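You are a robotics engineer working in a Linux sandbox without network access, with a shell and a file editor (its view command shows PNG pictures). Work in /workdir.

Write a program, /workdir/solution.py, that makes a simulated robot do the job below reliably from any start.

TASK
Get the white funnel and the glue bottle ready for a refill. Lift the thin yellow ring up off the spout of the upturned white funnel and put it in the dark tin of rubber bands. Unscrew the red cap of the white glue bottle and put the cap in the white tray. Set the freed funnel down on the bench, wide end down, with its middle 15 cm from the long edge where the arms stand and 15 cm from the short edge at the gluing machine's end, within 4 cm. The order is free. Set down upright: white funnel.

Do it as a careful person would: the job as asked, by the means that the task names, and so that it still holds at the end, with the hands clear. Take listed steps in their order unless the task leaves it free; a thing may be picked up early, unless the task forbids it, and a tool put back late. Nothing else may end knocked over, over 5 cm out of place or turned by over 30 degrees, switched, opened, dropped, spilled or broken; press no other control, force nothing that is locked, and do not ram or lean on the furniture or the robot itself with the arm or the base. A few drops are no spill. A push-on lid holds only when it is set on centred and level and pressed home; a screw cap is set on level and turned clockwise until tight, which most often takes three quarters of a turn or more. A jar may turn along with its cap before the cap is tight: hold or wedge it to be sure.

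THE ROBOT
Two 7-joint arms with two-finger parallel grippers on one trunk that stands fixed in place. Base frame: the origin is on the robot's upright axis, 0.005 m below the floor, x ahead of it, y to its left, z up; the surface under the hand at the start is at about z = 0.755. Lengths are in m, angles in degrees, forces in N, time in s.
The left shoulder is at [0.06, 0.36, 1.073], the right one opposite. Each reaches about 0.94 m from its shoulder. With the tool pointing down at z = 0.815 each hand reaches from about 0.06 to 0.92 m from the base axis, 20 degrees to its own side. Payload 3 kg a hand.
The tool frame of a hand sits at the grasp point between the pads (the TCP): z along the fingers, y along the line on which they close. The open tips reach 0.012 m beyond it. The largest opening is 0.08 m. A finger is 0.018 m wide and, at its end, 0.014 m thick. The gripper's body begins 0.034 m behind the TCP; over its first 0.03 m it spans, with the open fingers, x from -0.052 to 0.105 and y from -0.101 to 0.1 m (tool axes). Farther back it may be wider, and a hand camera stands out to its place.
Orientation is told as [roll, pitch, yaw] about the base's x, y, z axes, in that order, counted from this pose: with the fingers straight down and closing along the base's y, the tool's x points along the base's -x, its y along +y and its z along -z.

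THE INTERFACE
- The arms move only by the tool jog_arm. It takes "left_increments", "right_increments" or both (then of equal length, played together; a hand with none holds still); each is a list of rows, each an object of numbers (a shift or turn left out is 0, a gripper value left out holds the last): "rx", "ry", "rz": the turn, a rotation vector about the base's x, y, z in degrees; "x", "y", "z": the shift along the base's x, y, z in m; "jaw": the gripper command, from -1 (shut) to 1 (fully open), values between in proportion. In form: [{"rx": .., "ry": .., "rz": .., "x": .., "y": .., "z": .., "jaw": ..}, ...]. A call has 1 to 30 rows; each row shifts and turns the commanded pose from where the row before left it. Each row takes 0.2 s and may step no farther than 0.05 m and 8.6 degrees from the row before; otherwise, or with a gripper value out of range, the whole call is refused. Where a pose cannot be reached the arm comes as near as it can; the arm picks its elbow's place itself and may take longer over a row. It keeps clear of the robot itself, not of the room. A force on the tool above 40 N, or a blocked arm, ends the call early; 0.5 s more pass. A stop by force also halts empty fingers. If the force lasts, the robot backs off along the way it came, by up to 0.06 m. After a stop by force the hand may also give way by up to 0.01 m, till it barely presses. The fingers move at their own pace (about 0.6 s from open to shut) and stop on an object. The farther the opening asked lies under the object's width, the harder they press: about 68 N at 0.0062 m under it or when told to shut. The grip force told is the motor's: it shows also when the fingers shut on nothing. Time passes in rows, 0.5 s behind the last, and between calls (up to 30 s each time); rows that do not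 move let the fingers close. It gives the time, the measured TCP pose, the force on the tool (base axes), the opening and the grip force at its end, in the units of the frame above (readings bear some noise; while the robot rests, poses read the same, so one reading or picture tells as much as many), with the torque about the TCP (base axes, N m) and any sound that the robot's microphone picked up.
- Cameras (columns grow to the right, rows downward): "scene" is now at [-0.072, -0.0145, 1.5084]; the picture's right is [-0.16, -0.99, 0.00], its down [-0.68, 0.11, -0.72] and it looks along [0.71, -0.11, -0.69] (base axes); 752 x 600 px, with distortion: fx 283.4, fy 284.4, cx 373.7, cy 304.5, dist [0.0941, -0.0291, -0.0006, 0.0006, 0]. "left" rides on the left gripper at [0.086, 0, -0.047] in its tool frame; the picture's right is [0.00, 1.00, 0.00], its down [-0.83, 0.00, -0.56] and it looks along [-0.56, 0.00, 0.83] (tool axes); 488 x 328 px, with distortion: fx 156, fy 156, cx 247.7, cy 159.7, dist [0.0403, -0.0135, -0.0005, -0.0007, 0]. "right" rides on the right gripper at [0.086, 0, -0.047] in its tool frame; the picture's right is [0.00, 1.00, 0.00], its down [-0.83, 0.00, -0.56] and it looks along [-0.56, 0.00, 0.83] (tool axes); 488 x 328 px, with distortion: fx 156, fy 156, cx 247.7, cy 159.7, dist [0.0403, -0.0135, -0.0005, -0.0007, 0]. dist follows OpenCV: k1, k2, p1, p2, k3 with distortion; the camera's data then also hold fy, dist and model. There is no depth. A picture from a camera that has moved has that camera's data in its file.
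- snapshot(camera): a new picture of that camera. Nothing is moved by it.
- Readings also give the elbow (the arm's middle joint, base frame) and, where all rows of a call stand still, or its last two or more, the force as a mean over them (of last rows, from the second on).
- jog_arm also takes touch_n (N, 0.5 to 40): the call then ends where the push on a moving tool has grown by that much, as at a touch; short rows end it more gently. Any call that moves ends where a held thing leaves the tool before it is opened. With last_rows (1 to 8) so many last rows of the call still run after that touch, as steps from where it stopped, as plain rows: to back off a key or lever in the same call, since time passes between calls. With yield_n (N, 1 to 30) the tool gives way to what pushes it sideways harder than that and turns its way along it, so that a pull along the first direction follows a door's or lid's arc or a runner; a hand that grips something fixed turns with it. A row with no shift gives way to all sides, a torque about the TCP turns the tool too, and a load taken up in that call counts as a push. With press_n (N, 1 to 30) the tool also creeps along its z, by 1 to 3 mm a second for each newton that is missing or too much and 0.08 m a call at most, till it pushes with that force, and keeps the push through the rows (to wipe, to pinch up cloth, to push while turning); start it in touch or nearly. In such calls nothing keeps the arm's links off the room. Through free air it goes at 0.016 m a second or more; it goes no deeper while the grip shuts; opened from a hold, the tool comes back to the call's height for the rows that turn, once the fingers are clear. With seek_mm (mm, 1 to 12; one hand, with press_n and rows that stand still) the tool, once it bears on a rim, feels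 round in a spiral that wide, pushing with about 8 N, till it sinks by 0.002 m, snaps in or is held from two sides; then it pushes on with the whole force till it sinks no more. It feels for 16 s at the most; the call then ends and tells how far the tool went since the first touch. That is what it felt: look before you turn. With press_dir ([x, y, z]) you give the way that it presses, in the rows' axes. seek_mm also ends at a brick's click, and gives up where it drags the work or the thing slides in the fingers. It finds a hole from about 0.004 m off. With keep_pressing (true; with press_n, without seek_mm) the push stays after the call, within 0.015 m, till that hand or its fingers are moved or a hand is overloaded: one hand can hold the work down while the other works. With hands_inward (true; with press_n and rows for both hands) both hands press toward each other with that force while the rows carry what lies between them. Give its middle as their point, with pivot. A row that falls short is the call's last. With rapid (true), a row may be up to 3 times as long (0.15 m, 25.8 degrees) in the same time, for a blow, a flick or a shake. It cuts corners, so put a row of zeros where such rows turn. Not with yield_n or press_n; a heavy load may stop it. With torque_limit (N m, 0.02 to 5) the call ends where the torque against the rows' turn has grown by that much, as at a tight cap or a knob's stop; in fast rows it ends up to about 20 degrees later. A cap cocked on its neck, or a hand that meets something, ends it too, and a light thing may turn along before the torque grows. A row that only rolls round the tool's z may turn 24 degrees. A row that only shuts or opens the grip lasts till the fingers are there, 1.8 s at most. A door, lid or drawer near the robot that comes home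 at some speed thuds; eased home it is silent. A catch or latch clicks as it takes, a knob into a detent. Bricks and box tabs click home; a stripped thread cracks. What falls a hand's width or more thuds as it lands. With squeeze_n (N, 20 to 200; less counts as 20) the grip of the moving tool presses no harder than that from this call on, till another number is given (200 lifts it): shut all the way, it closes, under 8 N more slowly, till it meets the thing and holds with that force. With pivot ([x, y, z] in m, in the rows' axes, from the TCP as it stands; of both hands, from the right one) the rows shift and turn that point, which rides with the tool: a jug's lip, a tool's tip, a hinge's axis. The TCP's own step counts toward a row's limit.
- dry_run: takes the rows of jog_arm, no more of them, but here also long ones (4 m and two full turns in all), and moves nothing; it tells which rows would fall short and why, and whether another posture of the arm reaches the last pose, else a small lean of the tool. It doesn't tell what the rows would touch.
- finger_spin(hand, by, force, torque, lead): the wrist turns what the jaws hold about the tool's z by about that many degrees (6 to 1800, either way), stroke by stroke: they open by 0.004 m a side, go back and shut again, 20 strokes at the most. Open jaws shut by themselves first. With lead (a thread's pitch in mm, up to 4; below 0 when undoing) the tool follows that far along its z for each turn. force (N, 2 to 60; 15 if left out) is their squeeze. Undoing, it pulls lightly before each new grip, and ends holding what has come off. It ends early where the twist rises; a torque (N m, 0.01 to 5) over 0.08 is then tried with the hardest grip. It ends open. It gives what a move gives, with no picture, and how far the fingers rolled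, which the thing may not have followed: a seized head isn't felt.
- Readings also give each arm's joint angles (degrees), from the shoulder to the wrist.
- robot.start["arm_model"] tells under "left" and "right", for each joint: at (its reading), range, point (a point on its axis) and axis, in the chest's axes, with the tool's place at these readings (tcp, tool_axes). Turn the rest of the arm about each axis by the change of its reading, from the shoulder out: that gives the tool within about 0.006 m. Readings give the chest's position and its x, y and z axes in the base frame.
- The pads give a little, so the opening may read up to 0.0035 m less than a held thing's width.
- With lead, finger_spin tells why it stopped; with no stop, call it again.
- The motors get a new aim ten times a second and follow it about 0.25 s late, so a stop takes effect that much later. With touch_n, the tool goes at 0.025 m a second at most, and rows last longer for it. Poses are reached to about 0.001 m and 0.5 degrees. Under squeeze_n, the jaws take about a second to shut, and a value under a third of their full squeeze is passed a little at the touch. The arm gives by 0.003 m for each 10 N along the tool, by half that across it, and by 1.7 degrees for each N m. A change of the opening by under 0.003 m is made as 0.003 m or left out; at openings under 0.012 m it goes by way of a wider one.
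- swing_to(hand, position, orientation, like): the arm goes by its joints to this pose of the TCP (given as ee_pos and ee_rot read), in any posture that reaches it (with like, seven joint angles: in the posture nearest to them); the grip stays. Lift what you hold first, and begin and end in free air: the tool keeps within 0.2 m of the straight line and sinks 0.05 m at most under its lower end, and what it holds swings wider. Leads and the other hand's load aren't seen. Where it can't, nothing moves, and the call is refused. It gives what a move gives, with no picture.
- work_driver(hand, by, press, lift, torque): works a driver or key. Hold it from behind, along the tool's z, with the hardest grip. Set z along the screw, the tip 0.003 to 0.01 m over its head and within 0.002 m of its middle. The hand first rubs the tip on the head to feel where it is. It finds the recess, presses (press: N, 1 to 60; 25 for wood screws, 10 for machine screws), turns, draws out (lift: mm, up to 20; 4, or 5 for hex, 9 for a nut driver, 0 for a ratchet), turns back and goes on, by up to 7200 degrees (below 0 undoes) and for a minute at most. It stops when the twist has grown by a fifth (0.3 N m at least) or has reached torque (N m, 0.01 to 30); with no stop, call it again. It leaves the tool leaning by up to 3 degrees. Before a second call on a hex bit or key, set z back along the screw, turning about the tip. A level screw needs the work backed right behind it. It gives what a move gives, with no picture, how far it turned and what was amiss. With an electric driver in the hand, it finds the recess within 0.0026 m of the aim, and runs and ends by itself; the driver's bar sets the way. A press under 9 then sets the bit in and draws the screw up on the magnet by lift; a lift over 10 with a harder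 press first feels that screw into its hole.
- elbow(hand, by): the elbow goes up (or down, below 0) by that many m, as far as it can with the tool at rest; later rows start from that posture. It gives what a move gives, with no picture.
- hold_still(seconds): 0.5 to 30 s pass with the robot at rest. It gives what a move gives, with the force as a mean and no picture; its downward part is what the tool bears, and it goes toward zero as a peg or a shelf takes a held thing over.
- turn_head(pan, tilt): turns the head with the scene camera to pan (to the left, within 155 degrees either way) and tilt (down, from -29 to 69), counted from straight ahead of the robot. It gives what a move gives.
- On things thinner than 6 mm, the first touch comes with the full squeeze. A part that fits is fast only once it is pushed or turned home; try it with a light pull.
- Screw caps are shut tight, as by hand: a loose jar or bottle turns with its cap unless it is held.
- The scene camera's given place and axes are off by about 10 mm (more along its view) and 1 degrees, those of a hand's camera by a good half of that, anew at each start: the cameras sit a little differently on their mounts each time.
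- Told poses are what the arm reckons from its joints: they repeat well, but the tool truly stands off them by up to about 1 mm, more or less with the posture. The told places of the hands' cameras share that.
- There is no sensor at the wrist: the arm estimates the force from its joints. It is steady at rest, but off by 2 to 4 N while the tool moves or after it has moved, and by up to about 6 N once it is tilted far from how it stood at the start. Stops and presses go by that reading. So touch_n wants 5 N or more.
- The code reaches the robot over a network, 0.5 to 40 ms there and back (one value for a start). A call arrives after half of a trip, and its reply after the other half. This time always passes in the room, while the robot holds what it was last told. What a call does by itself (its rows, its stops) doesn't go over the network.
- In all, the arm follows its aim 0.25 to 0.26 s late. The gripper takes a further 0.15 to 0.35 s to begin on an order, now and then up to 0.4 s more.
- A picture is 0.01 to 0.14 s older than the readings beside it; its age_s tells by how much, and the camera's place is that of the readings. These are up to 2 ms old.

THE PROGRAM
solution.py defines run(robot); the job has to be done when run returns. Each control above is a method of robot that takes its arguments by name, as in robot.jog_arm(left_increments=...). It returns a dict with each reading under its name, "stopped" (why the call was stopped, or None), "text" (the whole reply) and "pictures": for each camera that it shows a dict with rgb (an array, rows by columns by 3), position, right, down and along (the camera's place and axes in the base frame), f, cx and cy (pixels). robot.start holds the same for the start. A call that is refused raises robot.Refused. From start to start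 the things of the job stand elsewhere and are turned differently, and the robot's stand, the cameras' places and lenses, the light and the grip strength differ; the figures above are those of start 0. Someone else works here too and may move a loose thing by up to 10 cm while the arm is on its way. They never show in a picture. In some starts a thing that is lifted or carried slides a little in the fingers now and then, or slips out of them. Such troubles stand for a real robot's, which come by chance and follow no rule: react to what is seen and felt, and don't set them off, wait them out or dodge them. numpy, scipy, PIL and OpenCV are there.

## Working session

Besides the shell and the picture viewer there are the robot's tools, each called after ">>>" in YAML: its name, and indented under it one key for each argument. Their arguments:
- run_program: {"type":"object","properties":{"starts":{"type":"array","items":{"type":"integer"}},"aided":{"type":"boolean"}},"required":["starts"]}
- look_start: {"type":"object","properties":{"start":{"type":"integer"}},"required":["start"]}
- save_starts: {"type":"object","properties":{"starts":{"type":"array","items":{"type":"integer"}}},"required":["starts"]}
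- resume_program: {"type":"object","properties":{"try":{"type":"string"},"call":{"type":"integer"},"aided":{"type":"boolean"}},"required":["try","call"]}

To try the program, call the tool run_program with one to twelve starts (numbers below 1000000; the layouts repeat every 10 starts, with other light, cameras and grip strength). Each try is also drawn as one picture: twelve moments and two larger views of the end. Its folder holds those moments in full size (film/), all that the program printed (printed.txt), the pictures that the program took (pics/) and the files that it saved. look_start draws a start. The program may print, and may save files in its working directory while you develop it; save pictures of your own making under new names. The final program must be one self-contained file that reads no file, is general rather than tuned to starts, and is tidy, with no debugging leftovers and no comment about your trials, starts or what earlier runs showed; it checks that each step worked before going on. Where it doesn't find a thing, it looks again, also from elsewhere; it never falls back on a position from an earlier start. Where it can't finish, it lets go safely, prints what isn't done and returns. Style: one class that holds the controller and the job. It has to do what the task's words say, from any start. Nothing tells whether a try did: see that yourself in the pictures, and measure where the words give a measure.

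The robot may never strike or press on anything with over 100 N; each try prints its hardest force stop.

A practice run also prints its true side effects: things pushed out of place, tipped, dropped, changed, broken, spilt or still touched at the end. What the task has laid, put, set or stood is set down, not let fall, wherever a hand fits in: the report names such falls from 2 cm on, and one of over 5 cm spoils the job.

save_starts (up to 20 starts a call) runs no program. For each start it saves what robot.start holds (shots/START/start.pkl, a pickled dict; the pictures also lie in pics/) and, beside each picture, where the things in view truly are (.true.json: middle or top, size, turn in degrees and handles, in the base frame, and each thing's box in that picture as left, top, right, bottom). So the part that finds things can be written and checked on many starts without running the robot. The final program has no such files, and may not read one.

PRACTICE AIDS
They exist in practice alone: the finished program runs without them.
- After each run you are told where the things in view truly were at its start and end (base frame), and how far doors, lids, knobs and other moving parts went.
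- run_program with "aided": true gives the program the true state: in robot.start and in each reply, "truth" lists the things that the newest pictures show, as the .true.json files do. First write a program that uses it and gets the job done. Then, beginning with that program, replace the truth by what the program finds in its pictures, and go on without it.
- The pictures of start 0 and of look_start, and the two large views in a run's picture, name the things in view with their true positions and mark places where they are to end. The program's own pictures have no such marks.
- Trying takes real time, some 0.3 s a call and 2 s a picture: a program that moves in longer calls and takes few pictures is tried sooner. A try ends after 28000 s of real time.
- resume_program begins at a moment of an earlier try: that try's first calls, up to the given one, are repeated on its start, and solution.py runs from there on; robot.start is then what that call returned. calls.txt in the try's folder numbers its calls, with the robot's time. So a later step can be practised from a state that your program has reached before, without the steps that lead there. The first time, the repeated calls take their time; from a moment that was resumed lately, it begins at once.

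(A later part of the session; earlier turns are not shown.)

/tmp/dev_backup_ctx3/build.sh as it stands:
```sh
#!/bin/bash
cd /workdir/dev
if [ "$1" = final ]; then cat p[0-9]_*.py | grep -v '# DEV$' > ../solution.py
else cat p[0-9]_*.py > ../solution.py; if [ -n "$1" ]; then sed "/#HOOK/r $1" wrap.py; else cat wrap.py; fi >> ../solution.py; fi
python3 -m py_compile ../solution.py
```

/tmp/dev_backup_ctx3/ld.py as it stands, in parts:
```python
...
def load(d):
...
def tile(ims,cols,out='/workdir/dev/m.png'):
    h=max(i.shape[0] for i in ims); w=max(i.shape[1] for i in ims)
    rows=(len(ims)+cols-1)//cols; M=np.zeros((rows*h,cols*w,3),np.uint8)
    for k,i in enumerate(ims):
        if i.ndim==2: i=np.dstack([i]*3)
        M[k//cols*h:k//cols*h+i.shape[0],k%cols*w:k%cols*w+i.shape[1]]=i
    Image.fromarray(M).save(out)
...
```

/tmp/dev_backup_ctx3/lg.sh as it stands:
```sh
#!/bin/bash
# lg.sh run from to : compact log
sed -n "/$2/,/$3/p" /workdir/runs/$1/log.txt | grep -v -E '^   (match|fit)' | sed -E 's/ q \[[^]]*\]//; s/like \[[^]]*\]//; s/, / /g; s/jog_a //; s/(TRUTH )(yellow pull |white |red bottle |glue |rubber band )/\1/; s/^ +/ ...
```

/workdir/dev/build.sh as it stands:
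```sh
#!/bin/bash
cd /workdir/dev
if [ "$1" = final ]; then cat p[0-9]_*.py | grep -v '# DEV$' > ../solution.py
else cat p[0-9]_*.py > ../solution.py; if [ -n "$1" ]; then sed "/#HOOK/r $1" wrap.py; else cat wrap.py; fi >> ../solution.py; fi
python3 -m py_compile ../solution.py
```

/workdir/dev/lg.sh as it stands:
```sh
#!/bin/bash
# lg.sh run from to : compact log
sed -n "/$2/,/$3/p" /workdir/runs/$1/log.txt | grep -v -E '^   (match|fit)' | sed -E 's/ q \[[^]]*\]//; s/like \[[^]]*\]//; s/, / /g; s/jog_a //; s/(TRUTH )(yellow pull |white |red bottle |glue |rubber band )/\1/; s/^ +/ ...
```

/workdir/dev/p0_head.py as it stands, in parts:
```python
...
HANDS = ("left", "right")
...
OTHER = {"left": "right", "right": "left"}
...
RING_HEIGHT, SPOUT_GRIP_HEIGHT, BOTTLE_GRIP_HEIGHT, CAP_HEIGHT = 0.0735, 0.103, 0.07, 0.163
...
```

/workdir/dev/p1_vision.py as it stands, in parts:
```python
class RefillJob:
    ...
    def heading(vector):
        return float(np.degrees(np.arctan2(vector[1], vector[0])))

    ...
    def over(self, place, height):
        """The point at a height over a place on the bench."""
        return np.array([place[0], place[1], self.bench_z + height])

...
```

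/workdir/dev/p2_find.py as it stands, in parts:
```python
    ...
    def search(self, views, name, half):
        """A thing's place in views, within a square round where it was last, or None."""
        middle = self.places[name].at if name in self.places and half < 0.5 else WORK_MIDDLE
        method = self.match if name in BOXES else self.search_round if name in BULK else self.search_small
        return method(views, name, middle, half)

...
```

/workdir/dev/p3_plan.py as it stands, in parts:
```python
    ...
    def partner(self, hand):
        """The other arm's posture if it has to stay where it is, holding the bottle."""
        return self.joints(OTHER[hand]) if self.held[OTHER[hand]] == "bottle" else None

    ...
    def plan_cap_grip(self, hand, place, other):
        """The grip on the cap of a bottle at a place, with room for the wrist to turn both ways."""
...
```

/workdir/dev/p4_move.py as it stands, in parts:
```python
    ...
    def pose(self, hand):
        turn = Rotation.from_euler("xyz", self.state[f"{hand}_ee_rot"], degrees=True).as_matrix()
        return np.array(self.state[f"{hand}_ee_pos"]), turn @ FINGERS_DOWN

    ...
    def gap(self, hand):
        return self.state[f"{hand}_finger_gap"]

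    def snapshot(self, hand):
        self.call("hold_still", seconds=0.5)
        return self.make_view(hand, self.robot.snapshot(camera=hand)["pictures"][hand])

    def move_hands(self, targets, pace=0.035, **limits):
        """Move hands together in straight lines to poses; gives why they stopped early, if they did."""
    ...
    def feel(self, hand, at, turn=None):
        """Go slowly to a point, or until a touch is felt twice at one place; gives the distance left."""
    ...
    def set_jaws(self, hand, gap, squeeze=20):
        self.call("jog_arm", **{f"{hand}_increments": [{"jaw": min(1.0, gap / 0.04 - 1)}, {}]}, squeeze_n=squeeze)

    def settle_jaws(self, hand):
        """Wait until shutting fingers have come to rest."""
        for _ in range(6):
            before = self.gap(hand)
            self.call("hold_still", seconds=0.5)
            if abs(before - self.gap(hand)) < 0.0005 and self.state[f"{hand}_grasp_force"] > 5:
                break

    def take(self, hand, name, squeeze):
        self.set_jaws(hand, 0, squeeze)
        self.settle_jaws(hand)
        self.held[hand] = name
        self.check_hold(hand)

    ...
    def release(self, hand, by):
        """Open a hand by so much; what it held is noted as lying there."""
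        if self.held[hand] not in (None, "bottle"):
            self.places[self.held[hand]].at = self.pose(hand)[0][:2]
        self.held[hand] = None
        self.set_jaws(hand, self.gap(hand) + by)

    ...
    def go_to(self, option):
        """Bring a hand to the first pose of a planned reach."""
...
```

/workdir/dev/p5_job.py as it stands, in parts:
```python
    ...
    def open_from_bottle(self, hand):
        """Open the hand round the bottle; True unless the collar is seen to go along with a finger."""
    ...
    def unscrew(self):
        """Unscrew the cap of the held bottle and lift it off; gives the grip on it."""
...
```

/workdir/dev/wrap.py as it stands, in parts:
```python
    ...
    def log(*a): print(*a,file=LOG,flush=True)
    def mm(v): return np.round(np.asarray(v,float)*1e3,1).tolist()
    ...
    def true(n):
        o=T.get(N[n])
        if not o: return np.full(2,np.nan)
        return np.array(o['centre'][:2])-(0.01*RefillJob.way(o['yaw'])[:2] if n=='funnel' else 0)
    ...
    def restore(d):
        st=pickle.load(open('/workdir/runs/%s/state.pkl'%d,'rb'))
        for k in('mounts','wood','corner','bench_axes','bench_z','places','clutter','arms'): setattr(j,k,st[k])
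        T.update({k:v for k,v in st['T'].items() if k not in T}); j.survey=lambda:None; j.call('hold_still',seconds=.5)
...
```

```bash
cd /workdir/dev; grep -E 'there|GONE' ../runs/031_*/log.txt; ./lg.sh 031_start31 '> unscrew' 'ZZZ' 110 | head -110
```

```text
../runs/031_start33/log.txt:   GONE tin 0.181
../runs/031_start33/log.txt:   GONE tray 0.140
../runs/031_start37/log.txt:   there tin 0.000
../runs/031_start38/log.txt:   there tin 0.001
> unscrew []
> plan_cap_grip .0s {'hand': 'left' 'total': .0}
#154 223s swing l [.4058 -.2196 .9793] F [.4 -.2 .3] g .0801 .1
#155 227s l [.4058 -.2208 .9796] F [1.0 -.5 1.1] g .053 .1
#158 233s l [.4057 -.2208 .9377] F [.3 -.4 2.6] g .053 .1
#161 238s l [.4068 -.2225 .907] F [1.0 -.4 2.0] g .053 .0
#162 240s l [.4066 -.2225 .9071] F [-.4 .8 2.0] g .0351 16.8
TRUTH bottle [.408 -.226 .824] -55.0 1
TRUTH cap [.408 -.224 .912] -88.0 1
#164 264s finge l [.4073 -.2254 .9158] F [.5 -.8 .1] g .0343 37.0  -35.0 STOP it has come off its thread and i
#165 265s l [.4073 -.2254 .9158] F [.5 -.8 .1] g .0346 3.9
TRUTH cap [.408 -.224 .931] -88.0 1
#167 269s l [.4073 -.2254 .9344] F [1.3 -1.5 -.2] g .0346 31.3
TRUTH cap [.408 -.225 .954] -88.0 1
#168 270s l [.407 -.2261 .9574] F [.5 -1.2 .1] g .0346 31.5
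#169 272s l [.4073 -.2257 .9575] F [-.2 -.2 1.3] g .0346 31.1
> deliver ['tray']
> plan_delivery .9s {'price': 2.37 'end': [.7 -.15 .76] 'total': 3.59}
TRUTH cap [.483 -.206 .952] 158.0 3
#170 275s l [.4823 -.2052 .9575] F [.5 -1.5 1.2] g .0343 3.5
TRUTH cap [.586 -.179 .795] 82.0 7
#171 277s l [.5865 -.1781 .8005] F [-.6 -.9 2.1] g .0343 3.6
TRUTH cap [.645 -.164 .796] 81.0 7
#172 279s l [.6455 -.1628 .8012] F [-.5 -1.4 .4] g .0343 3.6
INDUCED loss cap
#173 280s l [.6758 -.1545 .8004] F [-.5 -.2 1.3] g .0424 .1
#174 283s l [.6763 -.1547 .8006] F [.0 -1.1 .5] g .0 46.9
#176 285s l [.6763 -.1547 .8006] F [-.1 -1.1 .5] g .04 .0
SETBACK in deliver the cap is not in the left hand
> let_go []
#177 287s l [.6743 -.1538 .9492] F [.5 -1.0 -.1] g .04 .1
#178 288s l [.6737 -.1521 .9616] F [.5 -1.1 .9] g .04 .0
#179 291s swing l [.4603 .47 1.0998] F [1.6 -.4 .9] g .04 .0
> leave_bottle []
#182 294s r [.4079 -.2246 .8093] F [-.2 3.4 -.4] g .0796 .0
CLING (.0645 32 array([234.63048  82.10577] dtype=float32))
#185 296s r [.4078 -.2237 .8112] F [-.4 4.1 5.1] g .0798 .1
#186 297s r [.4083 -.2261 .8097] F [.7 .5 1.1] g .0798 .1
#187 297s r [.4081 -.2247 .8092] F [.7 1.8 6.4] g .0798 .1
#188 300s r [.4084 -.2242 .8092] F [1.7 3.5 8.4] g .0645 17.8
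#192 304s r [.4083 -.2243 .8093] F [.1 2.4 -.4] g .0793 .0
CLING (.0645 31 array([233.383    81.30855] dtype=float32))
#195 306s r [.4073 -.2211 .8117] F [-1.0 6.8 12.6] g .0796 .0
#196 307s r [.4088 -.2292 .8096] F [-.5 -.4 15.6] g .0796 .0
#197 308s r [.4078 -.2242 .8094] F [-1.3 -1.6 15.4] g .0796 .0
#198 311s r [.4082 -.2229 .8093] F [-1.1 3.0 16.4] g .0647 17.9
#202 315s r [.4081 -.2227 .8093] F [-1.6 3.1 .4] g .0793 .0
CLING (.0647 30 array([232.19351  81.54872] dtype=float32))
#205 317s r [.4069 -.2211 .8118] F [-2.9 9.6 21.4] g .0798 .1
#206 318s r [.4089 -.2308 .8093] F [-2.6 -3.8 3.4] g .0798 .7
#207 319s r [.4083 -.2242 .8092] F [-.4 -3.3 21.7] g .0798 .6
#208 322s r [.4088 -.2223 .8091] F [3.6 1.1 2.7] g .0647 16.7
#212 326s r [.4089 -.2225 .8091] F [-1.5 2.8 .1] g .0793 .0
CLING (.0647 29 array([23.5019   82.00901] dtype=float32))
#215 328s r [.4065 -.2202 .8117] F [.0 1.7 27.2] g .0801 1.3
#216 329s r [.4083 -.2308 .8093] F [-1.9 3.6 .9] g .0801 1.8   STOP force on the tool passed
#217 329s r [.4079 -.2243 .8093] F [-.6 3.8 .4] g .0801 2.7
#218 332s r [.4079 -.2246 .8091] F [-2.4 3.0 -.3] g .0647 18.5
#222 335s r [.408 -.2247 .8091] F [-1.6 3.1 -.5] g .0796 .1
CLING (.0647 32 array([234.89514  8.7156 ] dtype=float32))
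#225 337s r [.4078 -.2222 .8122] F [-1.6 5.8 9.4] g .0798 .1
#226 338s r [.4088 -.2275 .8099] F [-1.7 1.5 15.0] g .0798 .5
#227 339s r [.408 -.225 .8094] F [-3.0 1.2 12.3] g .0798 .3
#228 342s r [.4082 -.224 .809] F [.3 2.3 11.4] g .0647 19.2
#232 345s r [.4081 -.2241 .809] F [-.9 3.8 -.1] g .0798 .0
CLING (.0647 32 array([235.05922  81.36452] dtype=float32))
#235 347s r [.4075 -.2216 .8124] F [-.9 6.7 18.6] g .0798 .7
#236 348s r [.4091 -.228 .8095] F [-1.3 .4 22.9] g .0798 1.5
#237 349s r [.4082 -.2255 .809] F [-.3 -3.2 21.9] g .0798 1.3
#238 351s r [.4084 -.224 .8093] F [1.9 2.3 22.9] g .0647 2.2
SETBACK in leave_bottle the bottle clings to a finger
SETBACK in let_go the bottle clings to a finger
> let_go []
> leave_bottle []
#242 355s r [.4079 -.2237 .8092] F [-.9 3.9 -.1] g .0798 .1
CLING (.0647 31 array([233.8697    81.514626] dtype=float32))
#245 357s r [.4073 -.2206 .8106] F [.3 1.6 2.6] g .0801 .7
#246 358s r [.4086 -.2258 .8094] F [-.7 7.8 26.1] g .0798 .1
#247 359s r [.4083 -.2249 .8091] F [-.4 3.9 28.0] g .0798 .1
#248 361s r [.4097 -.2248 .8091] F [4.4 5.4 24.6] g .0647 16.6
#252 365s r [.4099 -.2249 .8091] F [-.3 5.0 -.5] g .0798 .2
CLING (.0647 31 array([23.7621   8.61883] dtype=float32))
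#255 367s r [.4066 -.2206 .8112] F [2.6 1.4 27.4] g .0801 1.1
#256 368s r [.4092 -.2278 .8093] F [.1 2.9 .7] g .0798 .1   STOP force on the tool passed
#257 369s r [.4079 -.2235 .8091] F [-.9 3.6 -.7] g .0798 .1
#258 371s r [.4081 -.2235 .8092] F [-.8 4.0 .1] g .065 18.9
#262 375s r [.4082 -.2235 .8091] F [-.5 3.8 .0] g .0798 .1
CLING (.065 32 array([233.24628  8.80119] dtype=float32))
#265 377s r [.4081 -.2239 .8116] F [-.2 3.3 8.8] g .0798 .0
#266 378s r [.4092 -.2258 .8099] F [-2.5 2.6 13.4] g .0798 .0
#267 378s r [.4082 -.2237 .8089] F [-.1 1.0 13.9] g .0798 .7
#268 381s r [.4085 -.2232 .8089] F [1.4 3.0 12.8] g .065 18.2
#272 384s r [.4086 -.2235 .8089] F [-.5 4.0 .5] g .0798 .1
CLING (.065 31 array([232.76817  81.31299] dtype=float32))
#275 386s r [.4064 -.2204 .8118] F [-1.9 8.0 17.0] g .0798 .2
#276 387s r [.4097 -.2272 .8096] F [-1.9 -.4 21.5] g .0796 .1
#277 388s r [.4086 -.2249 .8089] F [-.6 -1.0 19.1] g .0801 .1
#278 391s r [.4093 -.2232 .8089] F [4.8 3.0 19.8] g .065 16.9
#282 395s r [.4095 -.2235 .8088] F [-.3 4.5 -.4] g .0798 .0
CLING (.065 31 array([231.21518   8.552376] dtype=float32))
#285 397s r [.4055 -.2195 .8121] F [-1.4 1.6 25.4] g .0801 .6
#286 398s r [.4092 -.2272 .8091] F [-2.6 2.9 31.3] g .0798 .2
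#287 398s r [.4089 -.2267 .809] F [-2.6 -3.6 31.8] g .0798 .1
#288 401s r [.4106 -.2249 .8088] F [3.5 2.3 31.0] g .065 17.2
#292 405s r [.4105 -.2248 .8087] F [-1.9 3.3 .2] g .0801 .0
CLING (.065 30 array([23.34254  79.99405] dtype=float32))
#295 407s r [.406 -.2194 .8119] F [2.3 1.9 34.4] g .0801 .1
#296 408s r [.4089 -.2298 .8089] F [.5 3.0 -1.1] g .0801 .0   STOP force on the tool passed
#297 409s r [.408 -.2231 .809] F [-.8 2.6 .7] g .0801 .0
#298 411s r [.408 -.2233 .8091] F [-.4 2.6 .6] g .065 16.8
```

```bash
cd /workdir/dev && ./lg.sh 031_start31 '> hold_bottle' '> unscrew' 110 | tail -12; grep -h -E '^   (free|CLING)' ../runs/0*/log.txt | awk '{print $1,$2}' | sort | uniq -c; python3 - <<'EOF'
from ld import *
j,st,view=load('../runs/031_start31')
print(st['T']['glue bottle'])
idx=[i for i,v in enumerate(st['views']) if 178<v['n']<186]; print(idx)
ims=[cv2.resize(view(i).rgb[40:320,94:394],None,fx=2.4,fy=2.4,interpolation=cv2.INTER_CUBIC) for i in idx[:2]]
tile(ims,2)
EOF
```

```text
> hold_bottle []
> plan_side_hold .3s {'hand': 'right' 'shift': [.0 .0 .0] 'price': .08 'total': .85}
#134 198s r [.4378 -.2087 1.0799] F [.3 2.7 -.4] g .0515 .0
#135 200s swing r [.4237 -.3079 1.0794] F [-1.0 4.1 -.5] g .0515 .1
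#136 202s r [.4239 -.3077 1.0795] F [-1.1 4.1 -.6] g .0801 .1
#139 204s r [.4241 -.3077 .975] F [-.5 4.4 .1] g .0801 .0
#142 207s r [.424 -.3077 .89] F [-.8 3.8 1.3] g .0801 .1
#145 209s r [.4237 -.3074 .8088] F [-1.0 4.0 .0] g .0801 .0
#148 212s r [.416 -.266 .8093] F [-.9 2.9 -.1] g .0801 .0
#151 218s r [.4071 -.224 .8093] F [-.1 2.6 .2] g .0801 .0
#152 219s r [.4072 -.224 .8094] F [-.3 2.3 .2] g .0621 35.1
> unscrew []
      1 CLING (0.0644,
      2 CLING (0.0645,
      6 CLING (0.0647,
      1 CLING (0.0649,
      4 CLING (0.065,
      2 free (0.0605,
      1 free (0.0606,
      1 free (0.0608,
      2 free (0.061,
      2 free (0.0611,
      3 free (0.0614,
      1 free (0.0616,
      2 free (0.062,
      1 free (0.0623,
      3 free (0.0624,
      3 free (0.0626,
      1 free (0.0627,
      2 free (0.0628,
      2 free (0.0629,
      1 free (0.0631,
      1 free (0.0632,
{'name': 'glue bottle', 'centre': [0.408, -0.226, 0.824], 'size': [0.066, 0.066, 0.168], 'yaw': -55.0, 'tilt': 1, 'foot_top_z': [0.74, 0.909]}
[38, 39]
```

View /workdir/dev/m.png

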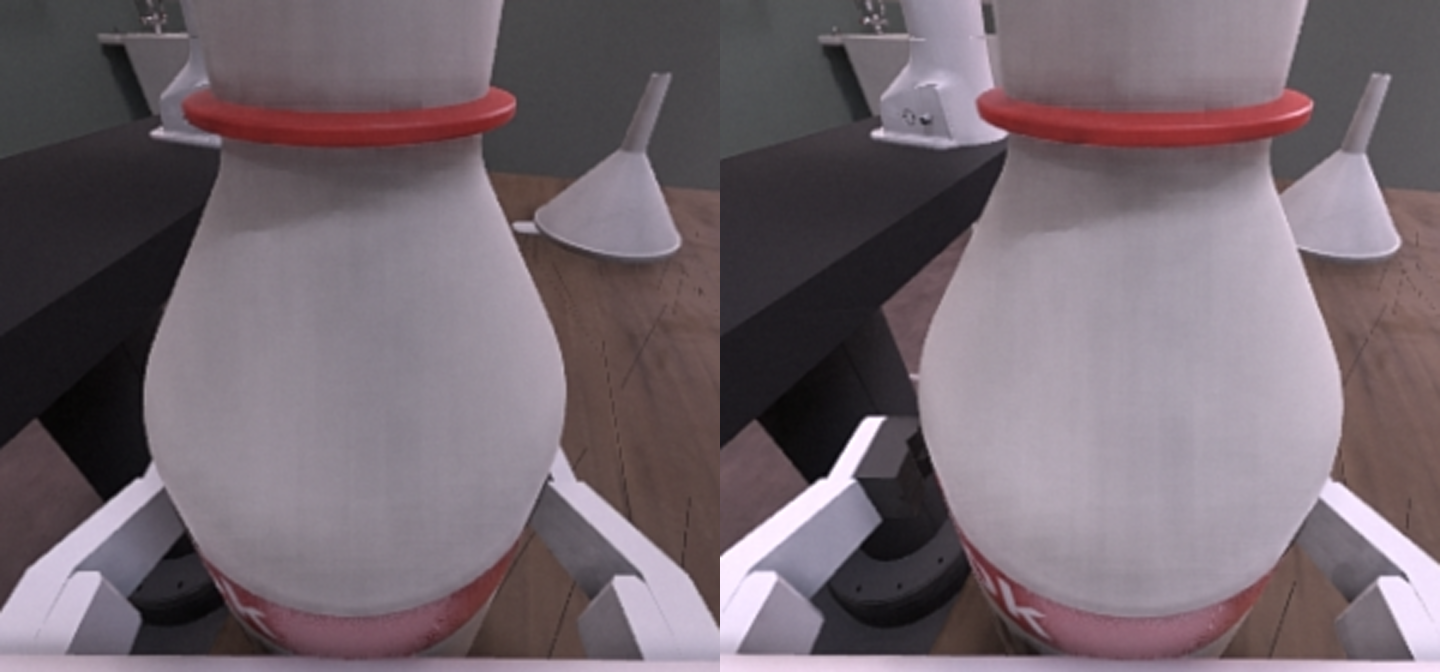

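```bash
cd /workdir/dev && cat > h_cling.py <<'EOF'
    cfg=eval(open('/workdir/dev/cling.txt').read())
    restore(cfg['run'])
    hh=min(HANDS,key=lambda h:j.pose(h)[0][2]); j.busy_hand=hh
    j.snapshot(hh); j.places['bottle'].at=true('bottle'); j.places.pop('cap',None)
    oc=j.call
    def call(c,**a):
        if c=='finger_spin': a.update(cfg.get('spin',{}))
        r=oc(c,**a)
        if c=='finger_spin': log(j.state['text'][-900:])
        if c!='hold_still': log('      HOLD',j.gap(hh),j.state[hh+'_grasp_force'],j.state[hh+'_wrist_force'],j.state[hh+'_ft_torque'])
        return r
    j.call=call
    def only():
        y0=T['glue bottle']['yaw']
        j.take(hh,'bottle',cfg['sq']); j.snapshot(hh); y1=T['glue bottle']['yaw']; g1=j.gap(hh)
        j.side_hold=SimpleNamespace(hand=hh,home=j.places['bottle'].at,shift=np.zeros(3),taken_at=j.pose(hh)[0])
        j.unscrew(); g2=j.gap(hh); j.snapshot(hh)
        print(cfg,'yaw',y0,y1,T['glue bottle']['yaw'],'gap',g1,g2,'free',j.open_from_bottle(hh))
    j.run=only
EOF
echo "dict(run='031_start31',sq=40)" > cling.txt; ./build.sh h_cling.py; sed -n 149,153p ../runs/031_start31/calls.txt | cut -c1-200
```

```text
149 212.6 s hold_still
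150 212.6 s snapshot
151 217.6 s jog_arm
152 219.4 s jog_arm
153 220.4 s hold_still
```

>>> resume_program:
  try: "031_start31"
  call: 151
  aided: true

```text
start 31: the program ran to its end; ended at 280 s after 30 calls; force stops 0; side effects: glue bottle/cap is still touched; picture: runs/032_start31/film.png
truly, at the start (base frame, m): yellow pull ring middle [0.561, -0.052, 0.813], turned -173.0 degrees; rubber band tin middle [0.822, -0.006, 0.759], turned 98.0 degrees; glue bottle middle [0.406, -0.22, 0.824], turned -68.0 degrees; white work tray middle [0.699, -0.184, 0.755], turned 83.0 degrees; white funnel middle [0.551, -0.054, 0.802], turned -173.0 degrees; bench back strip top [0.47, -0.464, 0.74], turned 83.0 degrees; red bottle cap middle [0.406, -0.22, 0.903], turned -68.0 degrees; rubber stamp middle [0.642, -0.494, 0.78], turned 83.0 degrees; batch card middle [0.665, -0.366, 0.749], turned 92.0 degrees; glued block of batch cards middle [0.66, -0.37, 0.745], turned 85.0 degrees; tangle of rubber bands middle [0.78, 0.074, 0.759], turned 98.0 degrees; glue pot lid middle [0.85, -0.225, 0.824], turned 83.0 degrees; tally sheet middle [0.8, -0.369, 0.754], its own corners [[0.877, -0.448, 0.753], [0.901, -0.323, 0.754], [0.724, -0.289, 0.754], [0.7, -0.415, 0.753]], 100% lying open; tangle of rubber bands middle [0.84, 0.082, 0.759], turned 98.0 degrees
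truly, at the end (base frame, m): rubber band tin middle [0.824, -0.006, 0.759], turned 98.0 degrees; glue bottle middle [0.406, -0.222, 0.824], turned -63.0 degrees; white work tray middle [0.699, -0.184, 0.755], turned 83.0 degrees; white funnel middle [0.549, 0.08, 0.802], turned -173.0 degrees; red bottle cap middle [0.406, -0.221, 0.954], turned -148.0 degrees; glued block of batch cards middle [0.66, -0.37, 0.745], turned 85.0 degrees; batch card middle [0.665, -0.366, 0.749], turned 92.0 degrees; rubber stamp middle [0.642, -0.494, 0.78], turned 83.0 degrees; tally sheet middle [0.8, -0.369, 0.754], its own corners [[0.877, -0.448, 0.753], [0.901, -0.323, 0.754], [0.724, -0.289, 0.754], [0.7, -0.415, 0.753]], 100% lying open; tally book middle [0.816, -0.372, 0.748], turned 79.0 degrees
{'run': '031_start31', 'sq': 40} yaw -68.0 -68.0 -63.0 gap 0.0621 0.0611 free True
```

```bash
cd /workdir/dev && grep -v -E '^   (match)' ../runs/032_start31/log.txt | sed -E 's/ q \[[^]]*\]//; s/like \[[^]]*\]//; s/0\././g' | cut -c1-260; echo; for r in ../runs/0{09,10,2[2-9],31}_*; do python3 - $r <<'EOF'
import sys,re
L=open(sys.argv[1]+'/log.txt').read().split('\n')
for i,l in enumerate(L):
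    if l.startswith('> unscrew'):
        g0=[x for x in L[:i] if ' g 0.06' in x][-1]; h=g0.split()[3]
        rest=L[i:]; sp=[k for k,x in enumerate(rest) if 'finge' in x and x.startswith(' #')]
        if not sp: continue
        pos=lambda x:eval(re.search(r'\[[^]]*\]',x).group(0))
        pre=[x for x in rest[:sp[0]] if x.startswith(' #')][-1]
        fit=[x for x in rest[:sp[0]] if 'fit' in x][-1]
        fr=[x for x in rest if x.startswith(('   free','   CLING'))]
        if fr: print(sys.argv[1][8:],re.search(r' g (\S+ \S+)',g0).group(1),fr[0][3:17],'spinmove',[round((a-b)*1e3,1) for a,b in zip(pos(rest[sp[0]]),pos(pre))],fit[fit.index('err'):],rest[sp[0]].split()[1],pre.split()[1])
EOF
done
```

```text
 #4 222s jog_a r [.4072, -.2242, .8093] F [-.3, 3.1, 1.1] g .0621 34.5   
      HOLD .0621 34.5 [-.3, 3.1, 1.1] [.22, -.02, -.12]
> unscrew []
> plan_cap_grip .0s {'hand': 'left', 'total': .0}
 #8 227s swing l [.4067, -.2194, .9796] F [-1.5, -.1, .1] g .0801 .0   
      HOLD .0621 34.5 [-.9, 2.8, .5] [.26, -.02, -.14]
 #9 230s jog_a l [.4059, -.2205, .9799] F [-.2, .0, -.2] g .053 .1   
      HOLD .0621 34.7 [-.5, 2.7, -.4] [.3, -.01, -.18]
   fit v2 bottle 1.00 [.406, -.2214, .7391] err [.0, -1.4]
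 #12 236s jog_a l [.406, -.22, .938] F [1.4, -.8, 2.1] g .053 .1   
      HOLD .0621 34.7 [-.3, 3.1, -.2] [.34, .08, -.16]
   fit v3 bottle 1.00 [.4062, -.2218, .7389] err [.2, -1.8]
 #15 241s jog_a l [.406, -.2215, .907] F [1.2, -.1, 2.0] g .053 .1   
      HOLD .0621 34.9 [-.3, 2.3, -.3] [.28, .06, -.15]
 #16 244s jog_a l [.4056, -.2214, .907] F [.7, .6, 1.6] g .0351 17.3   
      HOLD .0621 34.4 [.0, 2.3, -.2] [.17, .05, -.18]
      TRUTH red bottle cap [.406, -.221, .912] -88.0 1
 #18 267s finge l [.4064, -.2205, .9156] F [.2, -.8, -1.2] g .0343 37.1  -35.0 STOP it has come off its thread and is still held
time_s: 267.4
left_ee_pos: [.4064, -.2205, .9156]
left_ee_rot: [-.2, .3, 65.7]
left_wrist_force: [.2, -.8, -1.2]
left_ft_torque: [-.06, -.06, .05]
left_finger_gap: .0343
left_grasp_force: 37.1
left_joint angles: [71.7, 32.5, -14.5, 97.1, 1.0, 51.3, 118.8]
left_elbow: [.1542, .1412, 1.2972]
right_ee_pos: [.4072, -.2242, .8092]
right_ee_rot: [-11.5, 89.1, -89.7]
right_wrist_force: [-.6, 4.3, .4]
right_ft_torque: [.26, -.11, -.17]
right_finger_gap: .0611
right_grasp_force: 36.3
right_joint angles: [-.6, 38.4, -8.8, 135.1, 71.2, 96.5, 4.9]
right_elbow: [.3199, -.3749, 1.2698]
chest position: [-.0, .0, 1.0729]
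chest axes: [[1.0, .0, .0], [.0, 1.0, .0], [.0, .0, 1.0]]
head pan, tilt: [-.5, 49.8]
fingers rolled: -35.0
strokes: 3
stopped: it has come off its thread and is still held
      HOLD .0611 36.3 [-.6, 4.3, .4] [.26, -.11, -.17]
 #19 268s jog_a l [.4064, -.2205, .9155] F [.2, -.8, -1.2] g .0346 31.2   
      HOLD .0611 35.8 [-.6, 4.3, .4] [.26, -.1, -.17]
      TRUTH red bottle cap [.406, -.221, .931] -88.0 1
 #21 272s jog_a l [.4064, -.2205, .934] F [.1, -.7, -.9] g .0346 31.7   
      HOLD .0611 35.8 [-.6, 4.2, .4] [.26, -.07, -.17]
      TRUTH red bottle cap [.407, -.22, .954] -88.0 1
 #22 273s jog_a l [.4068, -.2201, .9579] F [-.4, .5, -.5] g .0346 31.6   
      HOLD .0611 36.6 [-.8, 3.8, .3] [.29, -.07, -.2]
 #23 275s jog_a l [.4065, -.2207, .9571] F [.0, -.6, .3] g .0346 31.6   
      HOLD .0611 35.8 [-.7, 4.0, .3] [.31, -.09, -.18]
 #28 278s jog_a r [.4073, -.2242, .8092] F [-.3, 4.3, .4] g .0801 .0   
      HOLD .0801 .0 [-.3, 4.3, .4] [.23, -.1, -.21]
   free (.0611, 0, array([236.52148,  83.46858], dtype=float32))

025_start12 0.0616 37.7 free (0.0614,  spinmove [0.4, -0.2, 7.1] err [-0.5, 0.6] 172s 148s
025_start17 0.0619 37.3 free (0.0608,  spinmove [0.1, 0.9, 9.3] err [0.5, -0.6] 465s 441s
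025_start20 0.0624 37.0 free (0.0624,  spinmove [-1.3, -0.2, 7.7] err [0.4, -0.3] 171s 147s
025_start21 0.0614 36.3 CLING (0.0649, spinmove [-0.2, -0.4, 0.2] err [-0.6, -2.6] 154s 150s
025_start23 0.0629 38.1 free (0.0614,  spinmove [1.2, -3.0, 9.2] err [0.6, 0.5] 485s 461s
025_start25 0.0628 37.9 free (0.0628,  spinmove [1.1, -0.9, 9.2] err [1.1, 1.5] 179s 156s
026_start12 0.0626 37.6 free (0.0626,  spinmove [-0.2, 0.5, 9.5] err [0.5, -1.2] 267s 243s
026_start23 0.0627 36.8 free (0.0614,  spinmove [-3.3, 4.2, 8.2] err [-0.1, -0.2] 223s 199s
026_start34 0.0624 37.8 free (0.0624,  spinmove [-0.1, 1.3, 8.2] err [0.5, -0.5] 194s 170s
026_start36 0.0629 37.4 free (0.0629,  spinmove [0.2, 0.2, 8.3] err [-0.0, 1.3] 189s 166s
026_start39 0.0622 38.0 free (0.061, 1 spinmove [0.2, 1.3, 9.7] err [1.0, -1.4] 231s 207s
026_start95 0.0627 32.2 free (0.0627,  spinmove [0.9, 0.2, 8.8] err [-0.2, 0.3] 200s 175s
028_start30 0.0626 38.3 free (0.0626,  spinmove [-1.1, 0.8, 8.0] err [0.2, 0.0] 216s 192s
028_start31 0.0621 34.4 free (0.0611,  spinmove [-0.6, 1.9, 9.5] err [-0.2, -1.9] 245s 221s
028_start34 0.0624 38.0 free (0.0624,  spinmove [-0.1, 0.4, 7.8] err [-0.2, -0.4] 203s 179s
028_start34 0.0624 38.0 free (0.0606,  spinmove [0.2, -0.6, 8.3] err [-0.1, 0.4] 308s 272s
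028_start36 0.0629 37.4 free (0.0629,  spinmove [0.8, 0.8, 8.5] err [0.3, 0.8] 220s 196s
028_start39 0.0619 25.0 free (0.0616,  spinmove [0.4, 2.1, 8.5] err [1.0, -1.2] 234s 210s
029_start25 0.0629 36.9 free (0.0628,  spinmove [-0.4, -1.0, 8.5] err [0.3, 1.3] 337s 314s
029_start30 0.0623 37.9 free (0.0623,  spinmove [-0.8, -0.3, 9.3] err [0.1, 0.5] 243s 219s
029_start30 0.0623 38.2 CLING (0.0644, spinmove [-0.9, -1.6, 2.6] err [0.0, 0.4] 350s 315s
029_start31 0.0621 35.1 free (0.0611,  spinmove [-1.3, 1.4, 9.3] err [-0.2, -0.6] 197s 173s
029_start32 0.0626 37.8 free (0.0626,  spinmove [0.0, 0.0, 8.8] err [-0.3, -0.5] 238s 214s
029_start37 0.0616 36.5 free (0.0605,  spinmove [-0.4, 1.3, 8.1] err [-0.1, -2.3] 236s 212s
029_start38 0.062 36.9 free (0.062, - spinmove [-0.6, 0.0, 8.3] err [-0.4, -0.0] 245s 221s
031_start31 0.0621 35.1 CLING (0.0645, spinmove [0.7, -2.9, 8.7] err [0.5, -1.6] 264s 240s
031_start33 0.0624 37.0 free (0.061, - spinmove [0.2, -0.2, 8.4] err [0.2, 0.7] 203s 179s
031_start37 0.0616 35.7 free (0.0605,  spinmove [-0.7, 1.0, 8.1] err [-0.6, -1.6] 234s 210s
031_start38 0.062 37.7 free (0.062, - spinmove [1.4, -0.2, 8.1] err [-0.4, 0.2] 297s 273s
```

```bash
cd /workdir/dev && ./lg.sh 025_start21 '> unscrew' '> deliver' 150 | head -24; echo ======; ./lg.sh 029_start30 '> unscrew' '> deliver' 170 | tail -16;  ./lg.sh 029_start30 'CLING' 'free' 100; for r in 010_start17 010_start21 010_start20; do echo == $r; grep -E 'finge|TRUTH glue' ../runs/$r/log.txt | sed -E 's/ q \[[^]]*\]//; s/0\././g' | cut -c1-170 | head -8; done
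```

```text
> unscrew []
> plan_cap_grip .0s {'hand': 'left' 'total': .0}
#111 139s swing l [.4065 -.2191 .9891] F [1.0 .9 -1.8] g .0801 .0
#112 142s l [.4056 -.2202 .9893] F [1.1 .5 -1.2] g .053 .2
#115 146s l [.4056 -.2211 .947] F [1.9 -.7 .5] g .053 .0
#118 150s l [.4056 -.2226 .9177] F [.1 2.7 1.0] g .053 .1
#119 154s finge l [.4054 -.223 .9179] F [2.1 -9.1 -.3] g .0348 38.4  -1.0 STOP the force on the tool passed its limit at 40 N (the readings are from a
TRUTH bottle [.406 -.225 .833] -7.0 0
TRUTH cap [.407 -.224 .92] -86.0 1
#120 178s finge l [.4066 -.2241 .9257] F [.0 .7 -2.8] g .0343 66.4  -34.0 STOP it has come off its thread and is still held
#121 179s l [.4066 -.2241 .9257] F [.0 .8 -2.8] g .0345 33.0
TRUTH cap [.406 -.224 .939] -86.0 1
#123 182s l [.4063 -.2239 .9441] F [.1 .8 -2.9] g .0345 33.3
TRUTH cap [.406 -.224 .963] -86.0 1
#124 183s l [.4062 -.2243 .9683] F [-.4 -1.1 -1.8] g .0345 33.0
#125 185s l [.4066 -.2246 .9674] F [-.6 2.0 .2] g .0345 33.1
> deliver ['tray']
======
#209 308s l [.5448 -.0825 .9563] F [.8 .3 2.2] g .0519 .0
#212 313s l [.5457 -.0831 .9253] F [-.8 .7 2.8] g .0519 .1
#213 315s l [.5458 -.0826 .9259] F [-1.6 -1.1 .6] g .0354 2.5
TRUTH bottle [.547 -.087 .843] 57.0 1
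TRUTH cap [.547 -.086 .925] 31.0 1
#215 350s finge l [.5449 -.0842 .9285] F [-.1 1.1 1.9] g .0542 .0  -167.0 STOP it turns too hard or the strokes slip at about 1.76 N m
#216 384s finge l [.5472 -.084 .9299] F [1.6 1.4 1.5] g .0525 .1  -137.0 STOP it turns too hard or the strokes slip at about 1.68 N m
TRUTH cap [.545 -.083 .932] 122.0 1
#217 394s finge l [.5456 -.0843 .9363] F [.0 .4 -.3] g .0345 55.8  -14.0 STOP it has come off its thread and is still held
#218 395s l [.5457 -.0843 .9363] F [.4 .3 -.4] g .0348 29.2
TRUTH cap [.545 -.084 .95] 122.0 1
#220 399s l [.5452 -.0845 .9547] F [-.1 2.7 3.2] g .0348 29.5
TRUTH cap [.545 -.083 .971] 122.0 1
#221 400s l [.5455 -.084 .9755] F [.5 1.1 2.5] g .0348 29.1
#222 402s l [.5461 -.0835 .9761] F [.3 .1 .7] g .0348 29.6
> deliver ['tray']
CLING (.0644 -26 array([246.92464   82.323326] dtype=float32))
#240 428s r [.5474 -.0858 .8281] F [-3.8 -3.3 -.3] g .08 .0
#241 429s r [.547 -.0859 .8275] F [-4.7 -2.1 -1.6] g .08 .0
#242 430s r [.547 -.0864 .8272] F [-4.1 -3.0 -1.0] g .08 .1
TRUTH bottle [.547 -.085 .843] 61.0 0
#243 432s r [.5468 -.0864 .8274] F [-4.6 -3.0 -.6] g .0632 16.9
#247 435s r [.5468 -.0864 .8274] F [-4.4 -2.8 -.4] g .08 .1
free (.0632 0 array([247.04823  81.52241] dtype=float32))
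== 010_start17
      TRUTH glue bottle [.429, -.311, .825] 125.0 1
 #131 188s finge l [.4296, -.3103, .917] F [2.3, 1.2, -1.1] g .0342 39.2  -33.0 STOP it has come off its thread and is still held
      TRUTH glue bottle [.422, -.311, .825] 125.0 1
      TRUTH glue bottle [.42, -.396, .825] 125.0 0
      TRUTH glue bottle [.419, -.396, 1.094] 125.0 1
      TRUTH glue bottle [.446, -.478, 1.096] -9.0 90
      TRUTH glue bottle [.443, -.494, .773] -91.0 90
      TRUTH glue bottle [.443, -.498, .773] -91.0 90
== 010_start21
      TRUTH glue bottle [.408, -.225, .833] -71.0 0
 #131 187s finge l [.4082, -.2238, .9299] F [-.4, .8, -1.3] g .0343 43.8  -33.0 STOP it has come off its thread and is still held
      TRUTH glue bottle [.401, -.226, .833] -71.0 0
      TRUTH glue bottle [.419, -.309, .833] -71.0 0
      TRUTH glue bottle [.419, -.309, 1.102] -71.0 1
      TRUTH glue bottle [.679, -.162, 1.008] 43.0 75
      TRUTH glue bottle [.671, -.14, .808] 85.0 73
      TRUTH glue bottle [.675, -.145, .808] 88.0 72
== 010_start20
 #175 251s finge l [.5445, -.0832, .919] F [-.1, 1.5, .2] g .0343 4.2  -35.0 STOP it has come off its thread and is still held
 #219 359s finge l [.5445, -.0814, .9191] F [-.8, 1.0, -.2] g .0343 67.9  -35.0 STOP it has come off its thread and is still held
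      TRUTH glue bottle [.547, -.086, .827] 69.0 0
 #263 466s finge l [.5455, -.0827, .9126] F [.3, -.3, -.8] g .0545 .1  -182.0 STOP it turns too hard, or the strokes slip, at about 1.74 N m
 #264 502s finge l [.5451, -.0857, .9153] F [-.3, .2, .1] g .0532 .1  -167.0 STOP it turns too hard, or the strokes slip, at about 1.90 N m
      TRUTH glue bottle [.549, -.088, .827] 105.0 1
 #265 557s finge l [.5472, -.0872, .9257] F [-.3, -1.4, -.6] g .0346 55.3  -49.0 STOP it has come off its thread and is still held
      TRUTH glue bottle [.556, -.085, .827] 105.0 1
```

```bash
cd /workdir/dev
cat > h_free.py <<'EOF'
    cfg=eval(open('/workdir/dev/cling.txt').read())
    restore(cfg['run'])
    hh=min(HANDS,key=lambda h:abs(j.pose(h)[0][2]-j.bench_z-.07)+abs(j.gap(h)-.064)); j.busy_hand=hh
    j.snapshot(hh); j.places['bottle'].at=true('bottle'); j.held[hh]='bottle'
    def st(w):
        j.snapshot(hh); o=T['glue bottle']; at,tn=j.pose(hh)
        log('   ST',w,'rel',mm((np.array(o['centre'])-at)@tn),'relyaw',round(o['yaw']-j.heading(tn[:,2]),1),'tilt',o['tilt'],j.state[hh+'_wrist_force'],j.state[hh+'_ft_torque'])
    def only():
        at,turn=j.pose(hh); st('start')
        for kind,by,n in cfg['moves']+[(None,0,0)]:
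            if j.open_from_bottle(hh): print('freed before',kind,by,n); return
            st('open')
            if kind=='twist':
                j.call('jog_arm',**{hh+'_increments':[{}]*4+[{'rz':by/8}]*8+[{}]*2},press_n=n,press_dir=[0,0,-1]); st(kind)
            if kind=='back':
                d=-by*turn[:,2]/8
                j.call('jog_arm',**{hh+'_increments':[{}]*4+[{'x':d[0],'y':d[1]}]*8+[{}]*2},press_n=n,press_dir=[0,0,-1]); st(kind)
            j.move_hands({hh:(at,turn)},.004); st('home')
            j.take(hh,'bottle',20)
        print('stuck')
    j.run=only
EOF
echo "dict(run='031_start31',moves=[('twist',12,12),('twist',15,25),('twist',-15,25),('back',.012,25)])" > cling.txt; ./build.sh h_free.py
```

```text
(no output)
```

>>> resume_program:
  try: "031_start31"
  call: 179
  aided: true

```text
start 31: the program ran to its end; ended at 365 s after 77 calls; force stops 0; side effects: glue bottle is still touched; picture: runs/033_start31/film.png
truly, at the start (base frame, m): yellow pull ring middle [0.561, -0.052, 0.813], turned -173.0 degrees; rubber band tin middle [0.822, -0.006, 0.759], turned 98.0 degrees; glue bottle middle [0.406, -0.22, 0.824], turned -68.0 degrees; white work tray middle [0.699, -0.184, 0.755], turned 83.0 degrees; white funnel middle [0.551, -0.054, 0.802], turned -173.0 degrees; bench back strip top [0.47, -0.464, 0.74], turned 83.0 degrees; red bottle cap middle [0.406, -0.22, 0.903], turned -68.0 degrees; rubber stamp middle [0.642, -0.494, 0.78], turned 83.0 degrees; batch card middle [0.665, -0.366, 0.749], turned 92.0 degrees; glued block of batch cards middle [0.66, -0.37, 0.745], turned 85.0 degrees; tangle of rubber bands middle [0.78, 0.074, 0.759], turned 98.0 degrees; glue pot lid middle [0.85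, -0.225, 0.824], turned 83.0 degrees; tally sheet middle [0.8, -0.369, 0.754], its own corners [[0.877, -0.448, 0.753], [0.901, -0.323, 0.754], [0.724, -0.289, 0.754], [0.7, -0.415, 0.753]], 100% lying open; tangle of rubber bands middle [0.84, 0.082, 0.759], turned 98.0 degrees
truly, at the end (base frame, m): 
stuck
```

```bash
cd /workdir/runs && grep -E 'ST |CLING|free|STOP|REFUSED|Error' $(ls -d 0* | tail -1)/log.txt | sed -E 's/ q \[[^]]*\]//; s/array.*//' | cut -c1-200
```

```text
   ST start rel [14.7, -0.2, -1.4] relyaw -157.1 tilt 1 [-1.0, 1.7, 0.5] [0.35, -0.03, -0.2]
   CLING (0.0645, 31, 
   ST open rel [14.7, -0.2, -1.4] relyaw -157.0 tilt 1 [-0.6, 1.9, 0.3] [0.34, -0.05, -0.19]
   ST twist rel [14.6, -1.6, -1.3] relyaw -169.1 tilt 1 [2.7, 4.7, 11.0] [0.27, 0.12, -0.1]
   ST home rel [14.7, 1.7, -2.6] relyaw -157.4 tilt 1 [-2.6, 3.7, 13.6] [0.74, 0.03, -0.01]
   CLING (0.0645, 31, 
   ST open rel [14.7, -0.2, -1.9] relyaw -156.8 tilt 1 [-0.8, 3.2, -0.1] [0.5, -0.05, -0.03]
   ST twist rel [14.8, -3.7, -1.7] relyaw -171.8 tilt 1 [3.0, 3.8, 23.2] [0.54, 0.19, -0.23]
   ST home rel [14.9, 1.5, -3.0] relyaw -157.6 tilt 1 [1.7, 6.9, 23.4] [1.38, -0.2, -0.2]
   CLING (0.0647, 31, 
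   ST open rel [15.0, 0.2, -1.6] relyaw -157.1 tilt 1 [-0.4, 2.9, -0.4] [0.37, -0.02, -0.04]
   ST twist rel [15.0, 0.6, -4.7] relyaw -142.7 tilt 1 [-3.0, 7.0, 23.9] [1.01, -0.41, 0.03]
   ST home rel [14.8, -2.6, 0.7] relyaw -156.4 tilt 1 [3.0, 6.4, 23.2] [1.12, -0.33, -0.39]
   CLING (0.0647, 30, 
   ST open rel [14.8, -3.0, 1.4] relyaw -156.5 tilt 1 [-1.8, 2.9, -1.0] [0.39, -0.01, -0.15]
   ST back rel [15.0, -3.9, 10.0] relyaw -157.1 tilt 1 [-2.1, 9.5, 24.4] [1.32, -0.23, -0.08]
   ST home rel [14.5, -2.5, 5.3] relyaw -156.6 tilt 1 [4.5, -3.6, 31.3] [0.71, -0.44, -0.3]
   CLING (0.0647, 31, 
   ST open rel [14.5, -3.1, 4.0] relyaw -156.4 tilt 1 [-0.1, 3.0, -1.5] [0.34, 0.09, -0.21]
   ST home rel [14.6, -0.1, 0.3] relyaw -156.9 tilt 1 [6.9, -4.4, 30.1] [0.69, -0.76, -0.19]
```

```bash
cd /workdir/dev && cat > h_free.py <<'EOF'
    cfg=eval(open('/workdir/dev/cling.txt').read())
    restore(cfg['run'])
    hh=min(HANDS,key=lambda h:abs(j.pose(h)[0][2]-j.bench_z-.07)+abs(j.gap(h)-.064)); j.busy_hand=hh; oh=OTHER[hh]
    j.robot.snapshot(camera='scene'); j.places['bottle'].at=true('bottle'); j.held[hh]='bottle'
    def st(w):
        j.call('hold_still',seconds=.5); j.robot.snapshot(camera=oh); o=T['glue bottle']; at,tn=j.pose(hh)
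        log('   ST',w,'rel',mm((np.array(o['centre'])-at)@tn),'yaw',o['yaw'],'tilt',o['tilt'],np.round(np.array(j.state[hh+'_wrist_force'])@tn,1),j.state[hh+'_ft_torque'][2],j.gap(hh),'| other',j.state[oh+'_ft_torque'][2],j.gap(oh))
    def only():
        at,turn=j.pose(hh); b=j.places['bottle']
        g=j.plan_cap_grip(oh,b.at,j.partner(oh)); j.go_to(g); j.set_jaws(oh,.052); st('start'); b.at=true('bottle')
        j.feel(oh,j.over(b.at,CAP_HEIGHT+.003),g.poses[0][1]); j.set_jaws(oh,0,cfg['sq']); j.settle_jaws(oh); st('neck')
        for kind,by in cfg['moves']:
            if kind=='open': j.release(hh,by)
            if kind=='turn': j.call('jog_arm',**{oh+'_increments':[{'rz':by/5}]*5})
            if kind=='back': j.move_hands({hh:(j.pose(hh)[0]-by*turn[:,2],None)},.002)
            if kind=='let': j.set_jaws(oh,.052)
            st((kind,by))
    j.run=only
EOF
echo "dict(run='031_start31',sq=30,moves=[('open',.004),('turn',-5),('turn',-5),('turn',-5),('open',.02),('back',.005),('back',.005),('back',.01),('let',0),('back',.01)])" > cling.txt; ./build.sh h_free.py
```

```text
(no output)
```

>>> resume_program:
  try: "031_start31"
  call: 179
  aided: true

```text
start 31: the program ran to its end; ended at 338 s after 42 calls; force stops 0; side effects: glue bottle is still touched; picture: runs/034_start31/film.png
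truly, at the start (base frame, m): yellow pull ring middle [0.561, -0.052, 0.813], turned -173.0 degrees; rubber band tin middle [0.822, -0.006, 0.759], turned 98.0 degrees; glue bottle middle [0.406, -0.22, 0.824], turned -68.0 degrees; white work tray middle [0.699, -0.184, 0.755], turned 83.0 degrees; white funnel middle [0.551, -0.054, 0.802], turned -173.0 degrees; bench back strip top [0.47, -0.464, 0.74], turned 83.0 degrees; red bottle cap middle [0.406, -0.22, 0.903], turned -68.0 degrees; rubber stamp middle [0.642, -0.494, 0.78], turned 83.0 degrees; batch card middle [0.665, -0.366, 0.749], turned 92.0 degrees; glued block of batch cards middle [0.66, -0.37, 0.745], turned 85.0 degrees; tangle of rubber bands middle [0.78, 0.074, 0.759], turned 98.0 degrees; glue pot lid middle [0.85, -0.225, 0.824], turned 83.0 degrees; tally sheet middle [0.8, -0.369, 0.754], its own corners [[0.877, -0.448, 0.753], [0.901, -0.323, 0.754], [0.724, -0.289, 0.754], [0.7, -0.415, 0.753]], 100% lying open; tangle of rubber bands middle [0.84, 0.082, 0.759], turned 98.0 degrees
truly, at the end (base frame, m):
```

```bash
cd /workdir/runs && grep -E 'ST |CLING|free|STOP|REFUSED|Error' $(ls -d 0* | tail -1)/log.txt | sed -E 's/ q \[[^]]*\]//; s/array.*//' | cut -c1-200
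```

```text
   ST start rel [14.7, -0.3, -1.5] yaw -55.0 tilt 1 [0.9 0.7 2.7] -0.14 0.0645 | other 0.04 0.052
   ST neck rel [14.7, -0.3, -1.5] yaw -55.0 tilt 1 [0.9 0.5 2.9] -0.18 0.0645 | other 0.2 0.0296
   ST ('open', 0.004) rel [14.7, 0.1, -1.8] yaw -55.0 tilt 1 [ 0.1 -2.4  3.4] -0.35 0.0684 | other 0.25 0.0294
   ST ('turn', -5) rel [14.7, 0.6, -0.8] yaw -55.0 tilt 1 [ 0.1 -3.9  1.3] -0.73 0.0681 | other 0.7 0.0294
   ST ('turn', -5) rel [14.7, 0.0, -0.9] yaw -55.0 tilt 1 [-0.8 -1.6  0.4] -0.7 0.0684 | other 0.54 0.0299
   ST ('turn', -5) rel [14.7, -0.0, -1.1] yaw -55.0 tilt 1 [-0.9 -0.8  1. ] -0.61 0.0684 | other 0.5 0.0299
   ST ('open', 0.02) rel [14.6, 1.7, -1.7] yaw -55.0 tilt 1 [-0.2 -6.8  2. ] -0.62 0.0796 | other 0.35 0.0299
   ST ('back', 0.005) rel [14.5, 2.0, 0.7] yaw -55.0 tilt 1 [-0.1 -5.7  6. ] -0.28 0.0796 | other 0.19 0.0299
   ST ('back', 0.005) rel [14.3, 2.7, 3.0] yaw -55.0 tilt 1 [ 0.6 -5.3 10.9] 0.04 0.0796 | other 0.03 0.0299
   ST ('back', 0.01) rel [14.3, 3.7, 9.0] yaw -55.0 tilt 1 [ 3.4 -6.  21.2] 0.23 0.0796 | other -0.28 0.0299
   ST ('let', 0) rel [14.6, 0.3, 18.5] yaw -55.0 tilt 1 [-1.8 -0.9  3.3] -0.15 0.0801 | other 0.08 0.052
   ST ('back', 0.01) rel [14.6, 1.2, 26.5] yaw -55.0 tilt 1 [ 0.1 -2.5  7.2] -0.21 0.0798 | other 0.06 0.052
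```

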